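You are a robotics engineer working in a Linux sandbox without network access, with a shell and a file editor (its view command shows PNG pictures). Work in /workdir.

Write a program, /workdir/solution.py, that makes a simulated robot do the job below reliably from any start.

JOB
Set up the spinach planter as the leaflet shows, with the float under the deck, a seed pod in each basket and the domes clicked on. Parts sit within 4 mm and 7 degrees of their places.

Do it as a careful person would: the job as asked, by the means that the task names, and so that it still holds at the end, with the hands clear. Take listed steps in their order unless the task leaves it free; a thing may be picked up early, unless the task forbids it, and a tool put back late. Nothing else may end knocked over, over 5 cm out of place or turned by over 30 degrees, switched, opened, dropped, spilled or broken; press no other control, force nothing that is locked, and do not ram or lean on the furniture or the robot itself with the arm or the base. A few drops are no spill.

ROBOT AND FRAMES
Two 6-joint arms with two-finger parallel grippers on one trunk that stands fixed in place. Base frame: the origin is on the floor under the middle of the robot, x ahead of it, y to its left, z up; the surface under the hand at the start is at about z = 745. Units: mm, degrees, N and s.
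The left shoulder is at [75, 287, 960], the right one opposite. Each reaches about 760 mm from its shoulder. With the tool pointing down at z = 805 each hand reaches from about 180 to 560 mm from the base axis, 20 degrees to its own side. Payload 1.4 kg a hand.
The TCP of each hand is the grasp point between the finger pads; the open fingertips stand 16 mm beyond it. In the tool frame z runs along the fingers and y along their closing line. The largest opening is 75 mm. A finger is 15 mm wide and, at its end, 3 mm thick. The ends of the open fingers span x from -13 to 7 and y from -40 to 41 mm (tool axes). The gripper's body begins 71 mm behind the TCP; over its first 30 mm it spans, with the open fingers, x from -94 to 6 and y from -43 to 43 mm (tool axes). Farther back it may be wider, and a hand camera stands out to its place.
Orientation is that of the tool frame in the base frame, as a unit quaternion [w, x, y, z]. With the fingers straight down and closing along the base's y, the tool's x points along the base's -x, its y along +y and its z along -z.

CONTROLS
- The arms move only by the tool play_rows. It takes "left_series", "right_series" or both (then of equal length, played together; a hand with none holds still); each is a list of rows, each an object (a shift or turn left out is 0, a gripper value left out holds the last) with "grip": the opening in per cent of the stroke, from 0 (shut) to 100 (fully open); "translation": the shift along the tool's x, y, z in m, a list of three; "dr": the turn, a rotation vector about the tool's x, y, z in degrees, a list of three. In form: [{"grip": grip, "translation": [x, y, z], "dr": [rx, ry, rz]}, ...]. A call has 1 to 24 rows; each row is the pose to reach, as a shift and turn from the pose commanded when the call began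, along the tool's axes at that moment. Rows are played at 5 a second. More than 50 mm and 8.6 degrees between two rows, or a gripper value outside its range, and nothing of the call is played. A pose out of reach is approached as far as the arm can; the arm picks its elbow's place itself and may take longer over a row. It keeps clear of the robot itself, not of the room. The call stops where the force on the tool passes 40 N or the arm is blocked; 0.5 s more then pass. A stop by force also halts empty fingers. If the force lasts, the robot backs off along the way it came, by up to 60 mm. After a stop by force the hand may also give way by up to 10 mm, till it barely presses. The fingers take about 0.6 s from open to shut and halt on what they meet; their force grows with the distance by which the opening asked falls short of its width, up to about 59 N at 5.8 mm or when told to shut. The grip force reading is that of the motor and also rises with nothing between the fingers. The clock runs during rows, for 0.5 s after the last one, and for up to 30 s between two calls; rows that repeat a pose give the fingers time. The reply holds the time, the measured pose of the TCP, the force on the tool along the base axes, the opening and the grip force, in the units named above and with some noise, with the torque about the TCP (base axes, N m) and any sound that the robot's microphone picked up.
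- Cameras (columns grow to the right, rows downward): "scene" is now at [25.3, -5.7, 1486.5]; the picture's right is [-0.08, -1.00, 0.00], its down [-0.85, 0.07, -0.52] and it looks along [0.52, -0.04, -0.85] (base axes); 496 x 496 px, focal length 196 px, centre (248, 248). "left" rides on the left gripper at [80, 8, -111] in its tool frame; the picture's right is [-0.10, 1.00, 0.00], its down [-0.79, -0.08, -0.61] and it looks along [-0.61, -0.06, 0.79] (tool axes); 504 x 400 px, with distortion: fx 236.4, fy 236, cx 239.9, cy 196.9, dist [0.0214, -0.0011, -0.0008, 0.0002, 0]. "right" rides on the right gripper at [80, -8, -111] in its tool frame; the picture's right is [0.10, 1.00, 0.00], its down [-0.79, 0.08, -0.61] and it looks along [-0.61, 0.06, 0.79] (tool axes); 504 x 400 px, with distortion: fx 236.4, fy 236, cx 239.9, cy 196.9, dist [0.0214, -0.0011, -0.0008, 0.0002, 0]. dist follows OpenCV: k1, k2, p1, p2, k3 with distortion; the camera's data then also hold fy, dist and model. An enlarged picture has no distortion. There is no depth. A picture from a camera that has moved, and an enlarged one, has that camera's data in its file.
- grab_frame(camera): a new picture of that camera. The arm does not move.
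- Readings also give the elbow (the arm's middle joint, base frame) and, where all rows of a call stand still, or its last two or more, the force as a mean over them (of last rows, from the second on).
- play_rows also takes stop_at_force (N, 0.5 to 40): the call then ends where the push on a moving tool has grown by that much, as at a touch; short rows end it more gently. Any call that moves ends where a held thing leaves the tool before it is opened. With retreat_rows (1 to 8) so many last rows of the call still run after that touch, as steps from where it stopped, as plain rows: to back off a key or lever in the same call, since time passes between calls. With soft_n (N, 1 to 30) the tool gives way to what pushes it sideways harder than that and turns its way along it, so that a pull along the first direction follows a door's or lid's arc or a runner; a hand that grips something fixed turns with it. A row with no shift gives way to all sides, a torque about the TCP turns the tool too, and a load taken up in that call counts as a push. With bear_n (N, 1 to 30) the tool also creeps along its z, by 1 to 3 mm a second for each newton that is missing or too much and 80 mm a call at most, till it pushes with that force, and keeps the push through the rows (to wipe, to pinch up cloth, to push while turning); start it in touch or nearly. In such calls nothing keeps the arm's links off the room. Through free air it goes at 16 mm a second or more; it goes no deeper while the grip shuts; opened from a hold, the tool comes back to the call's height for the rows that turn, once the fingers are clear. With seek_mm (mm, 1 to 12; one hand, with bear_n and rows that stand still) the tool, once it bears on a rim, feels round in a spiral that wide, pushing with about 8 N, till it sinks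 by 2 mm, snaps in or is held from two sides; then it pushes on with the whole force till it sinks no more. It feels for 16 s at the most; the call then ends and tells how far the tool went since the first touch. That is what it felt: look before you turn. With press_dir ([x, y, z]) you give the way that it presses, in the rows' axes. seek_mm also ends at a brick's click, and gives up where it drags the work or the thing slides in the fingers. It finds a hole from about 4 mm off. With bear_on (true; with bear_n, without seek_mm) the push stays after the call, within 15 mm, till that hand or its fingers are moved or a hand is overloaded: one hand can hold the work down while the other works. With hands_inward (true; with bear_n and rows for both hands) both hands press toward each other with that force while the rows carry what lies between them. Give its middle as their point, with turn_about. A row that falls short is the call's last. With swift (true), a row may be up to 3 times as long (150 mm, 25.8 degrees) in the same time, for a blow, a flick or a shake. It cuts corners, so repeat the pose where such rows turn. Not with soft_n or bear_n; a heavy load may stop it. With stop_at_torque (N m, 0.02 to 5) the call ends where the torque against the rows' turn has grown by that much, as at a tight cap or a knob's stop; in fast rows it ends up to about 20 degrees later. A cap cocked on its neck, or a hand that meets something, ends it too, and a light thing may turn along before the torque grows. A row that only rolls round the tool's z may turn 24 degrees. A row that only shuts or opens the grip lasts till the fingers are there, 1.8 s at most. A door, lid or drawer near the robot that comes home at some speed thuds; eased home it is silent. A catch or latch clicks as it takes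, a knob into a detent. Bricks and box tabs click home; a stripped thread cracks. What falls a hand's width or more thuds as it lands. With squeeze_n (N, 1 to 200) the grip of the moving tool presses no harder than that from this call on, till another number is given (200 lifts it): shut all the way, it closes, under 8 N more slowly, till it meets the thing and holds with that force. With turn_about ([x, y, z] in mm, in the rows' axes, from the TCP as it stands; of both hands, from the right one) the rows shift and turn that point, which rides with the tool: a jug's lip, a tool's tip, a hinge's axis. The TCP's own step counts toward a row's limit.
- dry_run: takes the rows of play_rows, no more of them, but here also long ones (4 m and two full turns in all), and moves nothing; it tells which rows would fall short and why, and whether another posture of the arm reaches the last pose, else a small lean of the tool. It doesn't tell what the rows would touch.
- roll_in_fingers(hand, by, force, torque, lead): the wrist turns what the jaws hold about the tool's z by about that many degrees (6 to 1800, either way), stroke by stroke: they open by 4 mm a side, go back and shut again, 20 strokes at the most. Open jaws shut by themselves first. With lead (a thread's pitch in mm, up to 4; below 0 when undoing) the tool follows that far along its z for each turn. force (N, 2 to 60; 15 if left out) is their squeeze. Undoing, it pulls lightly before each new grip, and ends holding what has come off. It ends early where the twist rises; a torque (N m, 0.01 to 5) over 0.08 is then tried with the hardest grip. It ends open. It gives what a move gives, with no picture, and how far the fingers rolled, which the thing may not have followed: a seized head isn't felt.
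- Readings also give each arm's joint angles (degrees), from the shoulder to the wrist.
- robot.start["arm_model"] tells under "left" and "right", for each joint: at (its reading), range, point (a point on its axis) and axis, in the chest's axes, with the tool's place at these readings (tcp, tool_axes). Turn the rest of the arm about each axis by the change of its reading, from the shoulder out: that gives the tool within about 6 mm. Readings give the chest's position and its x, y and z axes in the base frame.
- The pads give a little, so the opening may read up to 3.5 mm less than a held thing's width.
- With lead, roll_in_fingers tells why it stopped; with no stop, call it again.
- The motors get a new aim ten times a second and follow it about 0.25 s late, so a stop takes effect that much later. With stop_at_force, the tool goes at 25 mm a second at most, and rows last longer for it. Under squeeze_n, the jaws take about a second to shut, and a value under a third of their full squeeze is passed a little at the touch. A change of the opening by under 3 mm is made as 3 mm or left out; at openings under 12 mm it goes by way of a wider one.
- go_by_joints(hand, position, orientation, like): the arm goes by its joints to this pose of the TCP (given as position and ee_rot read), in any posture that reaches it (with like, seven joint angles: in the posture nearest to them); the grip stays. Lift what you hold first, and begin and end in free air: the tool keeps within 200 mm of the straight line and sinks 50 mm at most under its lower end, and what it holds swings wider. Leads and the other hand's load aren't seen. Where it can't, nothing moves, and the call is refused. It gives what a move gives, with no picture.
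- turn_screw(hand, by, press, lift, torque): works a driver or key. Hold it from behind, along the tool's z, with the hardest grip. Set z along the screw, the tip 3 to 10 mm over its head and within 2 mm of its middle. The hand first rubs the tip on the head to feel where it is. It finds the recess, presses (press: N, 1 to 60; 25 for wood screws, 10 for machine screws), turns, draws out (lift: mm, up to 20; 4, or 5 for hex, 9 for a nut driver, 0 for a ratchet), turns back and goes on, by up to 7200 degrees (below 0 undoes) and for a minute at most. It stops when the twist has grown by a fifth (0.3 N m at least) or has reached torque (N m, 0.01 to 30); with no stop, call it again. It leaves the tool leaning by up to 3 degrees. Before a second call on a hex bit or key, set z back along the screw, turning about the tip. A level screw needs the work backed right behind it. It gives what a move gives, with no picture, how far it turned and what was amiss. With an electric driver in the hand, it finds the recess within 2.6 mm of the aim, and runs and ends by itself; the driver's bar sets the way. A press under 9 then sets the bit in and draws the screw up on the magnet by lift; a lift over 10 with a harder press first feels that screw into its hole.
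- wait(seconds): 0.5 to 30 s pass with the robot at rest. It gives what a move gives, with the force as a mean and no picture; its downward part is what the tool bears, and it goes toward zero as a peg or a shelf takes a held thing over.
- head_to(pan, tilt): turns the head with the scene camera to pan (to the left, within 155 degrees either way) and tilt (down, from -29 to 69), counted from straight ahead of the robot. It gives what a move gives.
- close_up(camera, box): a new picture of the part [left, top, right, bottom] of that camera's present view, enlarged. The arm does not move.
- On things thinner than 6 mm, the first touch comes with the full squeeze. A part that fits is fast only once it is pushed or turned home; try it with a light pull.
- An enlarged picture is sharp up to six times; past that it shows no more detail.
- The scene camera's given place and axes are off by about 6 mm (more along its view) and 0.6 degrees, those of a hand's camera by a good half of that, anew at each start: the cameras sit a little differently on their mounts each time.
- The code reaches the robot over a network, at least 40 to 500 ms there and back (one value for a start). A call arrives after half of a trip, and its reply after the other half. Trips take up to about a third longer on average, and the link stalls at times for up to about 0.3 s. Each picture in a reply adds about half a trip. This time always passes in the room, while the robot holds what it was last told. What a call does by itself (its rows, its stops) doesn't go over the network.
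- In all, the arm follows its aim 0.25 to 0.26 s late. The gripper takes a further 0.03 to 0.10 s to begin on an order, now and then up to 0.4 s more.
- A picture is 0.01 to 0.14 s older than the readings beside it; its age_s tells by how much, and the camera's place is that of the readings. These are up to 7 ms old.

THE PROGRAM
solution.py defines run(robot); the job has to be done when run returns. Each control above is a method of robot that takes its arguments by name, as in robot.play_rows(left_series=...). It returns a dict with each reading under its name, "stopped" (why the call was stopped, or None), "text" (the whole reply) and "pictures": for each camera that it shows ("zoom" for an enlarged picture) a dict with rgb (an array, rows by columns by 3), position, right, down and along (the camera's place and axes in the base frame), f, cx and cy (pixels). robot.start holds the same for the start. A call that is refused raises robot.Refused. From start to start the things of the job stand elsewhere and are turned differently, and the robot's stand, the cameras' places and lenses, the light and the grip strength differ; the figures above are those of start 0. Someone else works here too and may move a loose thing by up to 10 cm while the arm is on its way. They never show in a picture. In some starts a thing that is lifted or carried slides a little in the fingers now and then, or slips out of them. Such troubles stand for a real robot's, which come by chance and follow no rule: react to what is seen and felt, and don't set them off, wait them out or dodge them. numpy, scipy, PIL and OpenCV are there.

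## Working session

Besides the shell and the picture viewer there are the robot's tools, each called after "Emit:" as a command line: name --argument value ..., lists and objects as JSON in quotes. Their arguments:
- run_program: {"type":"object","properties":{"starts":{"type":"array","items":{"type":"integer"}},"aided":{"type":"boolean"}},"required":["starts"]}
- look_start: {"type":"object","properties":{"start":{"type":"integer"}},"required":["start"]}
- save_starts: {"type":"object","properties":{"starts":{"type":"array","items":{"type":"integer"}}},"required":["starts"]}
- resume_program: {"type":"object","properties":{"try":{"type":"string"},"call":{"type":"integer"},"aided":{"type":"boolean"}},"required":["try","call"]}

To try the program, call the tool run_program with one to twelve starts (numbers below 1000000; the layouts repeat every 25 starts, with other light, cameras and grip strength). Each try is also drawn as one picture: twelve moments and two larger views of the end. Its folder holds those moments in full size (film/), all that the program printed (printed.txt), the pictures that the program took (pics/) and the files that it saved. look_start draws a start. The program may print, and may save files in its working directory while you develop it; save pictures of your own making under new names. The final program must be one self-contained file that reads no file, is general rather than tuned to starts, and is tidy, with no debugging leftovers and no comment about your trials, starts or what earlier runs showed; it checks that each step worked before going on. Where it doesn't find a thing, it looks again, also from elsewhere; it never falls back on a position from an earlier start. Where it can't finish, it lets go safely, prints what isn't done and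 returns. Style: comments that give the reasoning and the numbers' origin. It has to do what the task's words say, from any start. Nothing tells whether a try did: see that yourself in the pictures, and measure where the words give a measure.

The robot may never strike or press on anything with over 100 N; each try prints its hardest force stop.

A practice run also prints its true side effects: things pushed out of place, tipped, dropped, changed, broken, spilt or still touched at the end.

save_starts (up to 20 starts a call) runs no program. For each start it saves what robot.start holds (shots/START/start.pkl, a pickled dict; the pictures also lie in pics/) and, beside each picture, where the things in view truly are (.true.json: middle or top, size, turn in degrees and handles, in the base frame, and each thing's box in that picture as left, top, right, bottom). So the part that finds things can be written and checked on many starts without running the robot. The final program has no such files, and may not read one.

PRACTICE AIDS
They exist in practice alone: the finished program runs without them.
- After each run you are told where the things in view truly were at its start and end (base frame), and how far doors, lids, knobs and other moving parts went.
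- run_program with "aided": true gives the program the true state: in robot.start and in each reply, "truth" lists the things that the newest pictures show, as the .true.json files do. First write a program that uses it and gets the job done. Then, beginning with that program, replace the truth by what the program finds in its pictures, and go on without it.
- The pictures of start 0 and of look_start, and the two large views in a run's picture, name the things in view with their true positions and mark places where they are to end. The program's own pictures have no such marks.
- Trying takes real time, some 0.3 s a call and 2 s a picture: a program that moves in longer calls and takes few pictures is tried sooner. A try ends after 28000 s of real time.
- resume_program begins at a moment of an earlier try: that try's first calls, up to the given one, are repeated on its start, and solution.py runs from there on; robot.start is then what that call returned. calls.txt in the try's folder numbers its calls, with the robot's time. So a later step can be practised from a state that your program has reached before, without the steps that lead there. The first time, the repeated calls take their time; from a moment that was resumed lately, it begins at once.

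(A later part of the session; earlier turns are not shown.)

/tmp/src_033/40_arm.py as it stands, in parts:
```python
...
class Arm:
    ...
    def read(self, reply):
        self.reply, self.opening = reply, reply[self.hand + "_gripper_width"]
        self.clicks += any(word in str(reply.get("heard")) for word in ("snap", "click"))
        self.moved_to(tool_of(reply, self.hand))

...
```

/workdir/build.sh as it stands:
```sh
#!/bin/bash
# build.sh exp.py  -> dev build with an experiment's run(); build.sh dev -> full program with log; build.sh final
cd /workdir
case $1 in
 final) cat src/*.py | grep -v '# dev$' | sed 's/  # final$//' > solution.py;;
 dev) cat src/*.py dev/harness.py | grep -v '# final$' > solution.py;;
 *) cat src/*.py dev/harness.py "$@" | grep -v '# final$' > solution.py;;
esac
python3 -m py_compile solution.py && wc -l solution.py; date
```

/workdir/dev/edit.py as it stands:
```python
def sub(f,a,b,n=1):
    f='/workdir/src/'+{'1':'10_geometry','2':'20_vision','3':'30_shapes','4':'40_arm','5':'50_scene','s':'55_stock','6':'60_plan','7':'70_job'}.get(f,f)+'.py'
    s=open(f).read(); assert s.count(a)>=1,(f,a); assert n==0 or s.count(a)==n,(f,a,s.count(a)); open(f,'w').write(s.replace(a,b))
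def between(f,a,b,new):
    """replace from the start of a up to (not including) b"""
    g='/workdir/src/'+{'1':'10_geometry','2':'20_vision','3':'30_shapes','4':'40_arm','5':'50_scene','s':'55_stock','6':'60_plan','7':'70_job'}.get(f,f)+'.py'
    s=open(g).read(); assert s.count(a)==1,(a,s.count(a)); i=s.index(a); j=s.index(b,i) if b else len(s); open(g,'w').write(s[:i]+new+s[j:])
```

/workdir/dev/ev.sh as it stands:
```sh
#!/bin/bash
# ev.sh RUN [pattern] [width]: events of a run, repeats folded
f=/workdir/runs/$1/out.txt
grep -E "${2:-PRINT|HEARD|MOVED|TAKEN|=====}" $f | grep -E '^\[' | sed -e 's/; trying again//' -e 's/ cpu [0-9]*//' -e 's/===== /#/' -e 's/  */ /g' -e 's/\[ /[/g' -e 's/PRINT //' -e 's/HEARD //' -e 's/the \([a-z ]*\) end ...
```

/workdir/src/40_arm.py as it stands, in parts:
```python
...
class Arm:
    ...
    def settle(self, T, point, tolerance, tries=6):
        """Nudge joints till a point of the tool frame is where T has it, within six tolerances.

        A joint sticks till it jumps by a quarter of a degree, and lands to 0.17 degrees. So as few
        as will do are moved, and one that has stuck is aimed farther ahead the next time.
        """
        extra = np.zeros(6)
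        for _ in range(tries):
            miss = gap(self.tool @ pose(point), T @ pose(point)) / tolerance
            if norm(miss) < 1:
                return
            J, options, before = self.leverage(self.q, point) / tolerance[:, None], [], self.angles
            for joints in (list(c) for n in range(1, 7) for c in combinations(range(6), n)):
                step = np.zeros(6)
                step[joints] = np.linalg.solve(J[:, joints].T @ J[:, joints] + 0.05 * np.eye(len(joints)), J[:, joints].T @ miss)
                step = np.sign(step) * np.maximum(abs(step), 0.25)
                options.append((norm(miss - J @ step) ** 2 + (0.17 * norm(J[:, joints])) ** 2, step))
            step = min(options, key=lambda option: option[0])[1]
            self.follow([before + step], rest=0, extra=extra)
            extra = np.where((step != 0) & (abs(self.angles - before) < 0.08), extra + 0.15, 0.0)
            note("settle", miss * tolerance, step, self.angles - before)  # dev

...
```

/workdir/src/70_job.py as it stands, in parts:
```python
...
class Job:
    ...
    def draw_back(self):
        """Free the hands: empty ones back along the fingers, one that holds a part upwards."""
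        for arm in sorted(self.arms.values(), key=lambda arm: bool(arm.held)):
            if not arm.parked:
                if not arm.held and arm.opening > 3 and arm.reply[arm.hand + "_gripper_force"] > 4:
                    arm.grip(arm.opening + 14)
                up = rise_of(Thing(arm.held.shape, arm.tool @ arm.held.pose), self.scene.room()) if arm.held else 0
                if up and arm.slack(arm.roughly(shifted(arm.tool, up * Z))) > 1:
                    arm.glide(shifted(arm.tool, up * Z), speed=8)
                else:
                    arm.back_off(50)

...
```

```bash
cd /workdir && cat > /tmp/e1.py <<'EOF'
exec(open('/workdir/dev/edit.py').read())
sub('4',"(abs(self.angles - before) < 0.08)","((self.angles - before) * np.sign(step) < 0.08)")
sub('7',"""        for arm in sorted(self.arms.values(), key=lambda arm: bool(arm.held)):
            if not arm.parked:""","""        for arm in sorted(self.arms.values(), key=lambda arm: bool(arm.held)):
            arm.aim_known = False  # a stop of one arm may reset the other's commanded pose too
            if not arm.parked:""")
EOF
python3 /tmp/e1.py && ./build.sh dev && timeout 500 python3 dev/mock.py 2 | tail -8
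```

```text
2639 solution.py
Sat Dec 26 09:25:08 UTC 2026
layout 2 [ 316. -130.  757.]
   | dome | meet [ 431.3 -116.8  940. ] [  3.1  14.  136.9 -35.3 -54.3  38.3] [ -31.    49.    83.4    1.6   62.  -108.1] hold [-0.  0. 17.] 40
263 1982 61
```

Emit:
run_program --starts '[67,61,63,64,65,68,75,76,77,78,80,81]' --aided true

```text
start 67: the program ran to its end; ended at 1000 s after 643 calls; force stops 0; side effects: none; picture: runs/034_start67/film.png
truly, at the start (base frame, mm): water float middle [539.0, -551.0, 792.0], turned 33.0 degrees; planter deck middle [466.0, -130.0, 775.0], turned -90.0 degrees; net basket middle [468.0, 286.0, 772.0], turned -63.0 degrees; spinach seed pod middle [509.0, 92.0, 788.0], turned 46.0 degrees; net basket middle [306.0, 214.0, 784.0], turned 41.0 degrees; spinach seed pod middle [529.0, 278.0, 776.0], turned -43.0 degrees; net basket middle [611.0, 248.0, 784.0], turned 75.0 degrees; spinach seed pod middle [337.0, 107.0, 788.0], turned -104.0 degrees; net basket middle [389.0, 249.0, 784.0], turned -179.0 degrees; spinach seed pod middle [541.0, 205.0, 788.0], turned -157.0 degrees; lamp post middle [566.0, -378.0, 857.0], turned -90.0 degrees; lamp post middle [566.0, -452.0, 857.0], turned -90.0 degrees; grow light bar middle [561.0, -130.0, 776.0], turned -90.0 degrees; grow dome middle [484.0, -433.0, 774.0], turned 175.0 degrees; grow dome middle [303.0, -525.0, 768.0], turned -156.0 degrees; grow dome middle [378.0, -412.0, 774.0], turned 75.0 degrees
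truly, at the end (base frame, mm): water float middle [367.0, -245.0, 808.0], turned -12.0 degrees; planter deck middle [367.0, -129.0, 827.0], turned -90.0 degrees; net basket middle [367.0, -191.0, 822.0], turned -69.0 degrees; spinach seed pod middle [366.0, -22.0, 830.0], turned 18.0 degrees; net basket middle [367.0, -22.0, 822.0], turned -76.0 degrees; spinach seed pod middle [366.0, -135.0, 830.0], turned -88.0 degrees; net basket middle [367.0, -77.0, 822.0], turned 15.0 degrees; spinach seed pod middle [367.0, -190.0, 830.0], turned -88.0 degrees; net basket middle [366.0, -135.0, 822.0], turned 151.0 degrees; spinach seed pod middle [367.0, -77.0, 830.0], turned 160.0 degrees; lamp post middle [366.0, 34.0, 877.0], turned -30.0 degrees; lamp post middle [366.0, -294.0, 877.0], turned -105.0 degrees; grow light bar middle [366.0, -130.0, 972.0], turned -90.0 degrees; grow dome middle [366.0, -135.0, 861.0], turned -123.0 degrees; grow dome middle [367.0, -191.0, 861.0], turned -86.0 degrees; grow dome middle [367.0, -77.0, 861.0], turned 150.0 degrees
the basket sits askew in the fingers; trying again
The planter is set up.

start 61: the program ran to its end; ended at 1057 s after 644 calls; force stops 0; side effects: none; picture: runs/034_start61/film.png
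truly, at the start (base frame, mm): water float middle [280.0, -606.0, 756.0], turned 174.0 degrees; planter deck middle [416.0, -130.0, 775.0], turned -90.0 degrees; net basket middle [329.0, 181.0, 784.0], turned -47.0 degrees; spinach seed pod middle [409.0, 261.0, 776.0], turned 34.0 degrees; net basket middle [543.0, 280.0, 772.0], turned 50.0 degrees; spinach seed pod middle [223.0, 142.0, 776.0], turned 53.0 degrees; net basket middle [406.0, 187.0, 784.0], turned -163.0 degrees; spinach seed pod middle [340.0, 270.0, 776.0], turned -116.0 degrees; net basket middle [284.0, 285.0, 763.0], turned 6.0 degrees; spinach seed pod middle [396.0, 92.0, 788.0], turned 20.0 degrees; lamp post middle [516.0, -378.0, 857.0], turned -90.0 degrees; lamp post middle [516.0, -452.0, 857.0], turned -90.0 degrees; grow light bar middle [511.0, -130.0, 776.0], turned -90.0 degrees; grow dome middle [453.0, -411.0, 774.0], turned 2.0 degrees; grow dome middle [301.0, -401.0, 774.0], turned -7.0 degrees; grow dome middle [362.0, -487.0, 774.0], turned 110.0 degrees
truly, at the end (base frame, mm): water float middle [315.0, -245.0, 808.0], turned -82.0 degrees; planter deck middle [316.0, -131.0, 827.0], turned -90.0 degrees; net basket middle [316.0, -191.0, 822.0], turned -29.0 degrees; spinach seed pod middle [315.0, -79.0, 830.0], turned 20.0 degrees; net basket middle [315.0, -79.0, 822.0], turned 6.0 degrees; spinach seed pod middle [316.0, -24.0, 830.0], turned 55.0 degrees; net basket middle [316.0, -136.0, 822.0], turned -177.0 degrees; spinach seed pod middle [316.0, -137.0, 830.0], turned -132.0 degrees; net basket middle [316.0, -24.0, 822.0], turned -131.0 degrees; spinach seed pod middle [315.0, -191.0, 830.0], turned 49.0 degrees; lamp post middle [316.0, 34.0, 877.0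], turned -33.0 degrees; lamp post middle [316.0, -294.0, 877.0], turned -89.0 degrees; grow light bar middle [316.0, -130.0, 972.0], turned -90.0 degrees; grow dome middle [316.0, -136.0, 861.0], turned 46.0 degrees; grow dome middle [315.0, -79.0, 861.0], turned 23.0 degrees; grow dome middle [316.0, -24.0, 861.0], turned 140.0 degrees
The planter is set up.

start 63: the program ran to its end; ended at 1100 s after 641 calls; force stops 0; side effects: none; picture: runs/034_start63/film.png
truly, at the start (base frame, mm): water float middle [526.0, -292.0, 804.0], turned -179.0 degrees; planter deck middle [466.0, 20.0, 775.0], turned -90.0 degrees; net basket middle [329.0, 435.0, 772.0], turned 32.0 degrees; spinach seed pod middle [516.0, 423.0, 776.0], turned 7.0 degrees; net basket middle [301.0, 363.0, 784.0], turned 72.0 degrees; spinach seed pod middle [653.0, 346.0, 757.0], turned -91.0 degrees; net basket middle [437.0, 280.0, 784.0], turned -127.0 degrees; spinach seed pod middle [578.0, 434.0, 776.0], turned -149.0 degrees; net basket middle [440.0, 377.0, 784.0], turned -111.0 degrees; spinach seed pod middle [542.0, 359.0, 788.0], turned -6.0 degrees; lamp post middle [566.0, -228.0, 857.0], turned -90.0 degrees; lamp post middle [566.0, -302.0, 857.0], turned -90.0 degrees; grow light bar middle [561.0, 20.0, 776.0], turned -90.0 degrees; grow dome middle [384.0, -231.0, 774.0], turned 3.0 degrees; grow dome middle [526.0, -403.0, 762.0], turned -170.0 degrees; grow dome middle [310.0, -389.0, 762.0], turned -100.0 degrees
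truly, at the end (base frame, mm): water float middle [366.0, -94.0, 808.0], turned -119.0 degrees; planter deck middle [365.0, 21.0, 827.0], turned -90.0 degrees; net basket middle [365.0, -40.0, 822.0], turned 16.0 degrees; spinach seed pod middle [366.0, -40.0, 830.0], turned -22.0 degrees; net basket middle [365.0, 15.0, 822.0], turned 41.0 degrees; spinach seed pod middle [366.0, 130.0, 830.0], turned 113.0 degrees; net basket middle [366.0, 129.0, 822.0], turned -162.0 degrees; spinach seed pod middle [366.0, 73.0, 830.0], turned 136.0 degrees; net basket middle [366.0, 73.0, 822.0], turned -135.0 degrees; spinach seed pod middle [365.0, 16.0, 830.0], turned -36.0 degrees; lamp post middle [366.0, -144.0, 877.0], turned -60.0 degrees; lamp post middle [366.0, 184.0, 877.0], turned -30.0 degrees; grow light bar middle [366.0, 20.0, 972.0], turned -90.0 degrees; grow dome middle [365.0, -40.0, 861.0], turned 31.0 degrees; grow dome middle [365.0, 15.0, 861.0], turned -141.0 degrees; grow dome middle [366.0, 73.0, 861.0], turned 36.0 degrees
The planter is set up.

start 64: the program ran to its end; ended at 1147 s after 724 calls; force stops 0; side effects: none; picture: runs/034_start64/film.png
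truly, at the start (base frame, mm): water float middle [362.0, -224.0, 804.0], turned 98.0 degrees; planter deck middle [516.0, 20.0, 775.0], turned -90.0 degrees; net basket middle [653.0, 420.0, 772.0], turned -160.0 degrees; spinach seed pod middle [380.0, 265.0, 788.0], turned 89.0 degrees; net basket middle [489.0, 343.0, 784.0], turned 93.0 degrees; spinach seed pod middle [570.0, 393.0, 788.0], turned 133.0 degrees; net basket middle [332.0, 400.0, 772.0], turned -123.0 degrees; spinach seed pod middle [523.0, 435.0, 776.0], turned 6.0 degrees; net basket middle [682.0, 281.0, 772.0], turned -57.0 degrees; spinach seed pod middle [536.0, 290.0, 788.0], turned -21.0 degrees; lamp post middle [616.0, -228.0, 857.0], turned -90.0 degrees; lamp post middle [616.0, -302.0, 857.0], turned -90.0 degrees; grow light bar middle [611.0, 20.0, 776.0], turned -90.0 degrees; grow dome middle [460.0, -351.0, 774.0], turned -161.0 degrees; grow dome middle [540.0, -302.0, 774.0], turned 52.0 degrees; grow dome middle [471.0, -225.0, 774.0], turned -90.0 degrees
truly, at the end (base frame, mm): water float middle [416.0, -96.0, 808.0], turned 113.0 degrees; planter deck middle [416.0, 21.0, 827.0], turned -90.0 degrees; net basket middle [417.0, 73.0, 822.0], turned 111.0 degrees; spinach seed pod middle [416.0, -42.0, 830.0], turned 91.0 degrees; net basket middle [416.0, 15.0, 822.0], turned 76.0 degrees; spinach seed pod middle [414.0, 127.0, 830.0], turned 74.0 degrees; net basket middle [416.0, -41.0, 822.0], turned -152.0 degrees; spinach seed pod middle [417.0, 15.0, 830.0], turned -23.0 degrees; net basket middle [415.0, 127.0, 822.0], turned -161.0 degrees; spinach seed pod middle [417.0, 73.0, 830.0], turned -67.0 degrees; lamp post middle [416.0, -144.0, 877.0], turned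 -59.0 degrees; lamp post middle [416.0, 184.0, 877.0], turned -44.0 degrees; grow light bar middle [416.0, 20.0, 972.0], turned -90.0 degrees; grow dome middle [415.0, 127.0, 861.0], turned -174.0 degrees; grow dome middle [416.0, 15.0, 861.0], turned 83.0 degrees; grow dome middle [416.0, -41.0, 861.0], turned -58.0 degrees
no place for the hands to pass the basket; trying again
The planter is set up.

start 65: the program ran to its end; ended at 1120 s after 627 calls; force stops 0; side effects: none; picture: runs/034_start65/film.png
truly, at the start (base frame, mm): water float middle [470.0, -383.0, 804.0], turned 106.0 degrees; planter deck middle [516.0, -130.0, 775.0], turned -90.0 degrees; net basket middle [358.0, 111.0, 784.0], turned 9.0 degrees; spinach seed pod middle [448.0, 101.0, 788.0], turned -13.0 degrees; net basket middle [364.0, 278.0, 762.0], turned -178.0 degrees; spinach seed pod middle [416.0, 185.0, 788.0], turned -63.0 degrees; net basket middle [540.0, 291.0, 772.0], turned -99.0 degrees; spinach seed pod middle [548.0, 236.0, 788.0], turned -2.0 degrees; net basket middle [684.0, 216.0, 772.0], turned 72.0 degrees; spinach seed pod middle [682.0, 139.0, 776.0], turned -112.0 degrees; lamp post middle [616.0, -378.0, 857.0], turned -90.0 degrees; lamp post middle [616.0, -452.0, 857.0], turned -90.0 degrees; grow light bar middle [611.0, -130.0, 776.0], turned -90.0 degrees; grow dome middle [371.0, -527.0, 769.0], turned 167.0 degrees; grow dome middle [563.0, -389.0, 774.0], turned -36.0 degrees; grow dome middle [535.0, -494.0, 774.0], turned -103.0 degrees
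truly, at the end (base frame, mm): water float middle [415.0, -245.0, 808.0], turned 134.0 degrees; planter deck middle [416.0, -129.0, 827.0], turned -90.0 degrees; net basket middle [416.0, -190.0, 822.0], turned -97.0 degrees; spinach seed pod middle [417.0, -190.0, 830.0], turned 32.0 degrees; net basket middle [415.0, -78.0, 822.0], turned 32.0 degrees; spinach seed pod middle [415.0, -78.0, 830.0], turned -10.0 degrees; net basket middle [415.0, -134.0, 822.0], turned -115.0 degrees; spinach seed pod middle [415.0, -135.0, 830.0], turned 13.0 degrees; net basket middle [416.0, -22.0, 822.0], turned 12.0 degrees; spinach seed pod middle [417.0, -22.0, 830.0], turned 155.0 degrees; lamp post middle [416.0, 34.0, 877.0], turned -30.0 degrees; lamp post middle [416.0, -294.0, 877.0], turned -61.0 degrees; grow light bar middle [415.0, -130.0, 972.0], turned -90.0 degrees; grow dome middle [415.0, -134.0, 861.0], turned -150.0 degrees; grow dome middle [416.0, -190.0, 861.0], turned 38.0 degrees; grow dome middle [415.0, -78.0, 861.0], turned -30.0 degrees
The planter is set up.

start 68: the program ran to its end; ended at 956 s after 652 calls; force stops 0; side effects: none; picture: runs/034_start68/film.png
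truly, at the start (base frame, mm): water float middle [397.0, -392.0, 792.0], turned -154.0 degrees; planter deck middle [466.0, 20.0, 775.0], turned -90.0 degrees; net basket middle [407.0, 265.0, 784.0], turned 34.0 degrees; spinach seed pod middle [638.0, 344.0, 776.0], turned -63.0 degrees; net basket middle [310.0, 398.0, 784.0], turned 30.0 degrees; spinach seed pod middle [561.0, 295.0, 788.0], turned -63.0 degrees; net basket middle [390.0, 435.0, 772.0], turned -44.0 degrees; spinach seed pod middle [418.0, 349.0, 788.0], turned 130.0 degrees; net basket middle [535.0, 431.0, 762.0], turned -52.0 degrees; spinach seed pod middle [508.0, 327.0, 788.0], turned -70.0 degrees; lamp post middle [566.0, -228.0, 857.0], turned -90.0 degrees; lamp post middle [566.0, -302.0, 857.0], turned -90.0 degrees; grow light bar middle [561.0, 20.0, 776.0], turned -90.0 degrees; grow dome middle [341.0, -225.0, 774.0], turned -90.0 degrees; grow dome middle [520.0, -372.0, 770.0], turned -166.0 degrees; grow dome middle [306.0, -300.0, 774.0], turned 30.0 degrees
truly, at the end (base frame, mm): water float middle [365.0, -94.0, 808.0], turned -124.0 degrees; planter deck middle [366.0, 20.0, 827.0], turned -90.0 degrees; net basket middle [366.0, 71.0, 822.0], turned 4.0 degrees; spinach seed pod middle [366.0, 128.0, 830.0], turned -124.0 degrees; net basket middle [365.0, 15.0, 822.0], turned 0.0 degrees; spinach seed pod middle [366.0, 72.0, 830.0], turned -153.0 degrees; net basket middle [367.0, -40.0, 822.0], turned -73.0 degrees; spinach seed pod middle [367.0, -40.0, 830.0], turned 117.0 degrees; net basket middle [366.0, 128.0, 822.0], turned 120.0 degrees; spinach seed pod middle [366.0, 15.0, 830.0], turned -131.0 degrees; lamp post middle [366.0, -144.0, 877.0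], turned -64.0 degrees; lamp post middle [366.0, 184.0, 877.0], turned -30.0 degrees; grow light bar middle [365.0, 20.0, 972.0], turned -90.0 degrees; grow dome middle [365.0, 15.0, 861.0], turned -16.0 degrees; grow dome middle [367.0, -40.0, 861.0], turned -125.0 degrees; grow dome middle [366.0, 128.0, 861.0], turned 13.0 degrees
the dome sits askew in the fingers; trying again
The planter is set up.

start 75: the program ran to its end; ended at 1044 s after 644 calls; force stops 0; side effects: none; picture: runs/034_start75/film.png
truly, at the start (base frame, mm): water float middle [438.0, -433.0, 792.0], turned 54.0 degrees; planter deck middle [466.0, -30.0, 775.0], turned -90.0 degrees; net basket middle [419.0, 388.0, 772.0], turned 54.0 degrees; spinach seed pod middle [572.0, 224.0, 788.0], turned -98.0 degrees; net basket middle [373.0, 297.0, 784.0], turned 168.0 degrees; spinach seed pod middle [608.0, 366.0, 776.0], turned -117.0 degrees; net basket middle [343.0, 195.0, 784.0], turned -90.0 degrees; spinach seed pod middle [339.0, 361.0, 776.0], turned -12.0 degrees; net basket middle [437.0, 196.0, 784.0], turned 77.0 degrees; spinach seed pod middle [279.0, 240.0, 776.0], turned -165.0 degrees; lamp post middle [566.0, -278.0, 857.0], turned -90.0 degrees; lamp post middle [566.0, -352.0, 857.0], turned -90.0 degrees; grow light bar middle [580.0, -3.0, 776.0], turned 89.0 degrees; grow dome middle [432.0, -291.0, 774.0], turned 20.0 degrees; grow dome middle [325.0, -444.0, 762.0], turned 106.0 degrees; grow dome middle [326.0, -339.0, 774.0], turned 171.0 degrees
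truly, at the end (base frame, mm): water float middle [366.0, -145.0, 808.0], turned 84.0 degrees; planter deck middle [366.0, -30.0, 827.0], turned -90.0 degrees; net basket middle [364.0, -90.0, 822.0], turned 15.0 degrees; spinach seed pod middle [366.0, 21.0, 830.0], turned -138.0 degrees; net basket middle [364.0, -36.0, 822.0], turned 165.0 degrees; spinach seed pod middle [365.0, 79.0, 830.0], turned -178.0 degrees; net basket middle [365.0, 21.0, 822.0], turned -119.0 degrees; spinach seed pod middle [364.0, -90.0, 830.0], turned -34.0 degrees; net basket middle [365.0, 78.0, 822.0], turned 47.0 degrees; spinach seed pod middle [364.0, -36.0, 830.0], turned -156.0 degrees; lamp post middle [366.0, -194.0, 877.0], turned -90.0 degrees; lamp post middle [366.0, 134.0, 877.0], turned -30.0 degrees; grow light bar middle [366.0, -29.0, 972.0], turned 90.0 degrees; grow dome middle [364.0, -36.0, 861.0], turned 49.0 degrees; grow dome middle [365.0, 78.0, 861.0], turned -149.0 degrees; grow dome middle [365.0, 21.0, 861.0], turned -12.0 degrees
The planter is set up.

start 76: the program ran to its end; ended at 950 s after 632 calls; force stops 0; side effects: none; picture: runs/034_start76/film.png
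truly, at the start (base frame, mm): water float middle [424.0, -336.0, 792.0], turned 156.0 degrees; planter deck middle [466.0, 70.0, 775.0], turned -90.0 degrees; net basket middle [529.0, 491.0, 763.0], turned -179.0 degrees; spinach seed pod middle [284.0, 402.0, 776.0], turned -180.0 degrees; net basket middle [358.0, 413.0, 784.0], turned -20.0 degrees; spinach seed pod middle [538.0, 388.0, 788.0], turned -124.0 degrees; net basket middle [410.0, 329.0, 784.0], turned -102.0 degrees; spinach seed pod middle [537.0, 317.0, 788.0], turned -172.0 degrees; net basket middle [454.0, 477.0, 762.0], turned -42.0 degrees; lamp post middle [566.0, -178.0, 857.0], turned -90.0 degrees; lamp post middle [566.0, -252.0, 857.0], turned -90.0 degrees; grow light bar middle [561.0, 70.0, 776.0], turned -90.0 degrees; grow dome middle [574.0, -332.0, 768.0], turned 127.0 degrees; grow dome middle [317.0, -331.0, 768.0], turned 14.0 degrees; grow dome middle [387.0, -262.0, 774.0], turned 177.0 degrees; grow dome middle [494.0, -303.0, 774.0], turned -137.0 degrees
truly, at the end (base frame, mm): water float middle [365.0, -46.0, 808.0], turned -175.0 degrees; planter deck middle [367.0, 71.0, 827.0], turned -90.0 degrees; net basket middle [367.0, 178.0, 822.0], turned 12.0 degrees; spinach seed pod middle [367.0, 10.0, 830.0], turned 133.0 degrees; net basket middle [367.0, 9.0, 822.0], turned -83.0 degrees; spinach seed pod middle [367.0, 123.0, 830.0], turned -108.0 degrees; net basket middle [366.0, 66.0, 822.0], turned -131.0 degrees; spinach seed pod middle [366.0, 66.0, 830.0], turned -173.0 degrees; net basket middle [367.0, 122.0, 822.0], turned 123.0 degrees; spinach seed pod middle [367.0, 178.0, 830.0], turned 84.0 degrees; lamp post middle [366.0, 234.0, 877.0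], turned -75.0 degrees; lamp post middle [366.0, -94.0, 877.0], turned -79.0 degrees; grow light bar middle [365.0, 70.0, 972.0], turned -90.0 degrees; grow dome middle [367.0, 9.0, 861.0], turned -140.0 degrees; grow dome middle [367.0, 178.0, 861.0], turned 140.0 degrees; grow dome middle [366.0, 66.0, 861.0], turned -178.0 degrees
the post is not where it was seen; trying again
The planter is set up.

start 77: the program ran to its end; ended at 1223 s after 697 calls; force stops 0; side effects: none; picture: runs/034_start77/film.png
truly, at the start (base frame, mm): water float middle [457.0, -468.0, 804.0], turned -14.0 degrees; planter deck middle [416.0, -130.0, 775.0], turned -90.0 degrees; net basket middle [247.0, 93.0, 784.0], turned -89.0 degrees; spinach seed pod middle [430.0, 139.0, 788.0], turned 127.0 degrees; net basket middle [294.0, 227.0, 784.0], turned -113.0 degrees; spinach seed pod middle [282.0, 287.0, 776.0], turned 10.0 degrees; net basket middle [227.0, 196.0, 772.0], turned -169.0 degrees; spinach seed pod middle [602.0, 148.0, 757.0], turned -116.0 degrees; net basket middle [307.0, 139.0, 784.0], turned 174.0 degrees; spinach seed pod middle [489.0, 232.0, 788.0], turned 51.0 degrees; lamp post middle [516.0, -378.0, 857.0], turned -90.0 degrees; lamp post middle [516.0, -452.0, 857.0], turned -90.0 degrees; grow light bar middle [505.0, -74.0, 776.0], turned -90.0 degrees; grow dome middle [291.0, -375.0, 774.0], turned -90.0 degrees; grow dome middle [279.0, -581.0, 762.0], turned 14.0 degrees; grow dome middle [391.0, -465.0, 774.0], turned 25.0 degrees
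truly, at the end (base frame, mm): water float middle [316.0, -245.0, 808.0], turned 76.0 degrees; planter deck middle [316.0, -129.0, 827.0], turned -90.0 degrees; net basket middle [317.0, -191.0, 822.0], turned -120.0 degrees; spinach seed pod middle [318.0, -191.0, 830.0], turned 68.0 degrees; net basket middle [315.0, -22.0, 822.0], turned -119.0 degrees; spinach seed pod middle [315.0, -135.0, 830.0], turned 20.0 degrees; net basket middle [315.0, -79.0, 822.0], turned 177.0 degrees; spinach seed pod middle [315.0, -22.0, 830.0], turned -180.0 degrees; net basket middle [315.0, -135.0, 822.0], turned 162.0 degrees; spinach seed pod middle [315.0, -78.0, 830.0], turned 35.0 degrees; lamp post middle [316.0, -294.0, 877.0], turned -59.0 degrees; lamp post middle [316.0, 34.0, 877.0], turned -14.0 degrees; grow light bar middle [316.0, -129.0, 972.0], turned -90.0 degrees; grow dome middle [315.0, -79.0, 861.0], turned -59.0 degrees; grow dome middle [317.0, -191.0, 861.0], turned -41.0 degrees; grow dome middle [315.0, -22.0, 861.0], turned 57.0 degrees
the basket is no longer under the hand; trying again
the dome is not seen where the fingers should have it; trying again
The planter is set up.

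start 78: the program ran to its end; ended at 2034 s after 1050 calls; force stops 0; side effects: none; picture: runs/034_start78/film.png
truly, at the start (base frame, mm): water float middle [413.0, -335.0, 792.0], turned 29.0 degrees; planter deck middle [516.0, 70.0, 775.0], turned -90.0 degrees; net basket middle [432.0, 389.0, 784.0], turned 165.0 degrees; spinach seed pod middle [331.0, 359.0, 776.0], turned -87.0 degrees; net basket middle [558.0, 479.0, 772.0], turned -66.0 degrees; spinach seed pod middle [544.0, 362.0, 788.0], turned -52.0 degrees; net basket middle [645.0, 301.0, 784.0], turned -177.0 degrees; spinach seed pod middle [374.0, 367.0, 788.0], turned 67.0 degrees; net basket middle [374.0, 468.0, 772.0], turned -124.0 degrees; lamp post middle [616.0, -178.0, 857.0], turned -90.0 degrees; lamp post middle [616.0, -252.0, 857.0], turned -90.0 degrees; grow light bar middle [611.0, 70.0, 776.0], turned -90.0 degrees; grow dome middle [543.0, -203.0, 774.0], turned 116.0 degrees; grow dome middle [427.0, -260.0, 774.0], turned -36.0 degrees; grow dome middle [471.0, -175.0, 774.0], turned -90.0 degrees; grow dome middle [579.0, -381.0, 762.0], turned 13.0 degrees
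truly, at the end (base frame, mm): water float middle [415.0, -46.0, 808.0], turned 57.0 degrees; planter deck middle [415.0, 69.0, 827.0], turned -90.0 degrees; net basket middle [415.0, 63.0, 822.0], turned 135.0 degrees; spinach seed pod middle [415.0, 64.0, 830.0], turned -103.0 degrees; net basket middle [416.0, 120.0, 822.0], turned -140.0 degrees; spinach seed pod middle [416.0, 121.0, 830.0], turned -139.0 degrees; net basket middle [415.0, 177.0, 822.0], turned 107.0 degrees; spinach seed pod middle [415.0, 7.0, 830.0], turned 97.0 degrees; net basket middle [415.0, 8.0, 822.0], turned -136.0 degrees; spinach seed pod middle [415.0, 177.0, 830.0], turned 129.0 degrees; lamp post middle [616.0, -178.0, 857.0], turned -90.0 degrees; lamp post middle [616.0, -252.0, 857.0], turned -90.0 degrees; grow light bar middle [611.0, 70.0, 776.0], turned -90.0 degrees; grow dome middle [543.0, -203.0, 774.0], turned 116.0 degrees; grow dome middle [415.0, 177.0, 861.0], turned -21.0 degrees; grow dome middle [471.0, -175.0, 774.0], turned -90.0 degrees
ome is in sight; trying again
no dome is in sight; trying again
no dome is in sight; trying again
no dome is in sight; trying again
no dome is in sight; trying again
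no dome is in sight; trying again
no dome is in sight; trying again
no dome is in sight; trying again
no dome is in sight; trying again
no dome is in sight; trying again
no dome is in sight; trying again
no dome is in sight; trying again
no dome is in sight; trying again
no dome is in sight; trying again
no dome is in sight; trying again
Giving up: a dome is still not in its place.
Not done: dome, dome, dome, post, post, light bar

start 80: the program ran to its end; ended at 986 s after 662 calls; force stops 0; side effects: none; picture: runs/034_start80/film.png
truly, at the start (base frame, mm): water float middle [624.0, -485.0, 792.0], turned -115.0 degrees; planter deck middle [516.0, -80.0, 775.0], turned -90.0 degrees; net basket middle [329.0, 145.0, 772.0], turned -122.0 degrees; spinach seed pod middle [649.0, 224.0, 788.0], turned 169.0 degrees; net basket middle [353.0, 319.0, 772.0], turned 137.0 degrees; spinach seed pod middle [474.0, 335.0, 757.0], turned -171.0 degrees; net basket middle [565.0, 377.0, 773.0], turned 4.0 degrees; spinach seed pod middle [456.0, 148.0, 788.0], turned 93.0 degrees; net basket middle [477.0, 204.0, 784.0], turned -53.0 degrees; spinach seed pod middle [370.0, 256.0, 788.0], turned -88.0 degrees; lamp post middle [616.0, -328.0, 857.0], turned -90.0 degrees; lamp post middle [616.0, -402.0, 857.0], turned -90.0 degrees; grow light bar middle [611.0, -80.0, 776.0], turned -90.0 degrees; grow dome middle [387.0, -484.0, 768.0], turned -176.0 degrees; grow dome middle [561.0, -497.0, 762.0], turned 27.0 degrees; grow dome middle [425.0, -361.0, 774.0], turned 156.0 degrees
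truly, at the end (base frame, mm): water float middle [417.0, -194.0, 808.0], turned -43.0 degrees; planter deck middle [417.0, -79.0, 827.0], turned -90.0 degrees; net basket middle [418.0, -141.0, 822.0], turned -135.0 degrees; spinach seed pod middle [417.0, -28.0, 830.0], turned 75.0 degrees; net basket middle [416.0, -83.0, 822.0], turned 121.0 degrees; spinach seed pod middle [419.0, 29.0, 830.0], turned 161.0 degrees; net basket middle [418.0, 29.0, 822.0], turned -78.0 degrees; spinach seed pod middle [415.0, -84.0, 830.0], turned 49.0 degrees; net basket middle [417.0, -28.0, 822.0], turned -70.0 degrees; spinach seed pod middle [419.0, -141.0, 830.0], turned -60.0 degrees; lamp post middle [416.0, -244.0, 877.0], turned -60.0 degrees; lamp post middle [416.0, 84.0, 877.0], turned -14.0 degrees; grow light bar middle [416.0, -80.0, 972.0], turned -90.0 degrees; grow dome middle [416.0, -83.0, 861.0], turned -115.0 degrees; grow dome middle [418.0, -141.0, 861.0], turned 26.0 degrees; grow dome middle [418.0, 29.0, 861.0], turned 172.0 degrees
the dome is not where it was seen; trying again
The planter is set up.

start 81: the program ran to its end; ended at 1147 s after 700 calls; force stops 0; side effects: none; picture: runs/034_start81/film.png
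truly, at the start (base frame, mm): water float middle [357.0, -180.0, 804.0], turned -68.0 degrees; planter deck middle [466.0, 70.0, 775.0], turned -90.0 degrees; net basket middle [288.0, 473.0, 772.0], turned -35.0 degrees; spinach seed pod middle [496.0, 352.0, 788.0], turned -27.0 degrees; net basket middle [273.0, 389.0, 772.0], turned -48.0 degrees; spinach seed pod middle [531.0, 490.0, 776.0], turned 12.0 degrees; net basket middle [647.0, 367.0, 762.0], turned 78.0 degrees; spinach seed pod middle [546.0, 404.0, 788.0], turned 58.0 degrees; net basket middle [373.0, 302.0, 784.0], turned 96.0 degrees; spinach seed pod middle [494.0, 413.0, 788.0], turned 176.0 degrees; lamp post middle [566.0, -178.0, 857.0], turned -90.0 degrees; lamp post middle [566.0, -252.0, 857.0], turned -90.0 degrees; grow light bar middle [561.0, 70.0, 776.0], turned -90.0 degrees; grow dome middle [295.0, -323.0, 768.0], turned -108.0 degrees; grow dome middle [431.0, -250.0, 774.0], turned 128.0 degrees; grow dome middle [537.0, -331.0, 768.0], turned 67.0 degrees
truly, at the end (base frame, mm): water float middle [365.0, -44.0, 808.0], turned -38.0 degrees; planter deck middle [366.0, 71.0, 827.0], turned -90.0 degrees; net basket middle [366.0, 9.0, 822.0], turned -79.0 degrees; spinach seed pod middle [365.0, 178.0, 830.0], turned -10.0 degrees; net basket middle [366.0, 67.0, 822.0], turned -78.0 degrees; spinach seed pod middle [366.0, 66.0, 830.0], turned -77.0 degrees; net basket middle [365.0, 178.0, 822.0], turned 33.0 degrees; spinach seed pod middle [365.0, 120.0, 830.0], turned -18.0 degrees; net basket middle [366.0, 120.0, 822.0], turned 75.0 degrees; spinach seed pod middle [367.0, 9.0, 830.0], turned 161.0 degrees; lamp post middle [366.0, -94.0, 877.0], turned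 -60.0 degrees; lamp post middle [366.0, 234.0, 877.0], turned -75.0 degrees; grow light bar middle [366.0, 69.0, 972.0], turned -90.0 degrees; grow dome middle [366.0, 9.0, 861.0], turned 143.0 degrees; grow dome middle [365.0, 178.0, 861.0], turned 145.0 degrees; grow dome middle [366.0, 67.0, 861.0], turned -85.0 degrees
the fingers met something on their way to the basket; trying again
the dome sits askew in the fingers; trying again
The planter is set up.
```

```bash
cd /workdir && dev/ev.sh 034_start78 "PRINT|=====|MOVED|BOARD|HOLDER" 110 | cut -c1-2500; grep -n "survey\|BOARD" runs/034_start78/out.txt | cut -c1-140 | awk -F'[][]' '{c[$2]++; if($2<20 || ($2>380 && $2<470)) print}' | head -70
```

```text
[403] #11 dome | [426] no dome is in sight | [1047] Giving up: a dome is still not in its place. | [1047]  | 
8:[10] survey 0.93 pod@[361. 367. 788.] t1 ERR [-0.   1.2 -0.1] t0
9:[10] survey 0.92 pod@[531. 361. 788.] t0 ERR [ 0.4  0.7 -0.1] t0
10:[10] survey 0.89 basket@[546. 478. 772.] t0 ERR [0.4 0.8 0.3] t0
11:[10] survey 0.89 dome@[ 409. -262.  774.] t1 ERR [-2.2 -0.7 -0.4] t0
12:[10] survey 0.89 pod@[558. 299. 788.] t1 ERR [ 0.6  0.7 -0.2] t0
13:[10] survey 0.88 pod@[318. 359. 776.] t1 ERR [-0.3  1.  -0.1] t0
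14:[10] survey 0.88 basket@[632. 299. 784.] t0 ERR [0.4 0.1 0.3] t0
15:[10] survey 0.87 basket@[419. 389. 784.] t0 ERR [0.1 0.9 0.3] t0
16:[10] survey 0.86 basket@[361. 468. 772.] t1 ERR [-0.2  0.9  0.4] t0
17:[10] survey 0.86 float@[ 396. -337.  792.] t1 ERR [-0.8 -1.5 -0.1] t0
```

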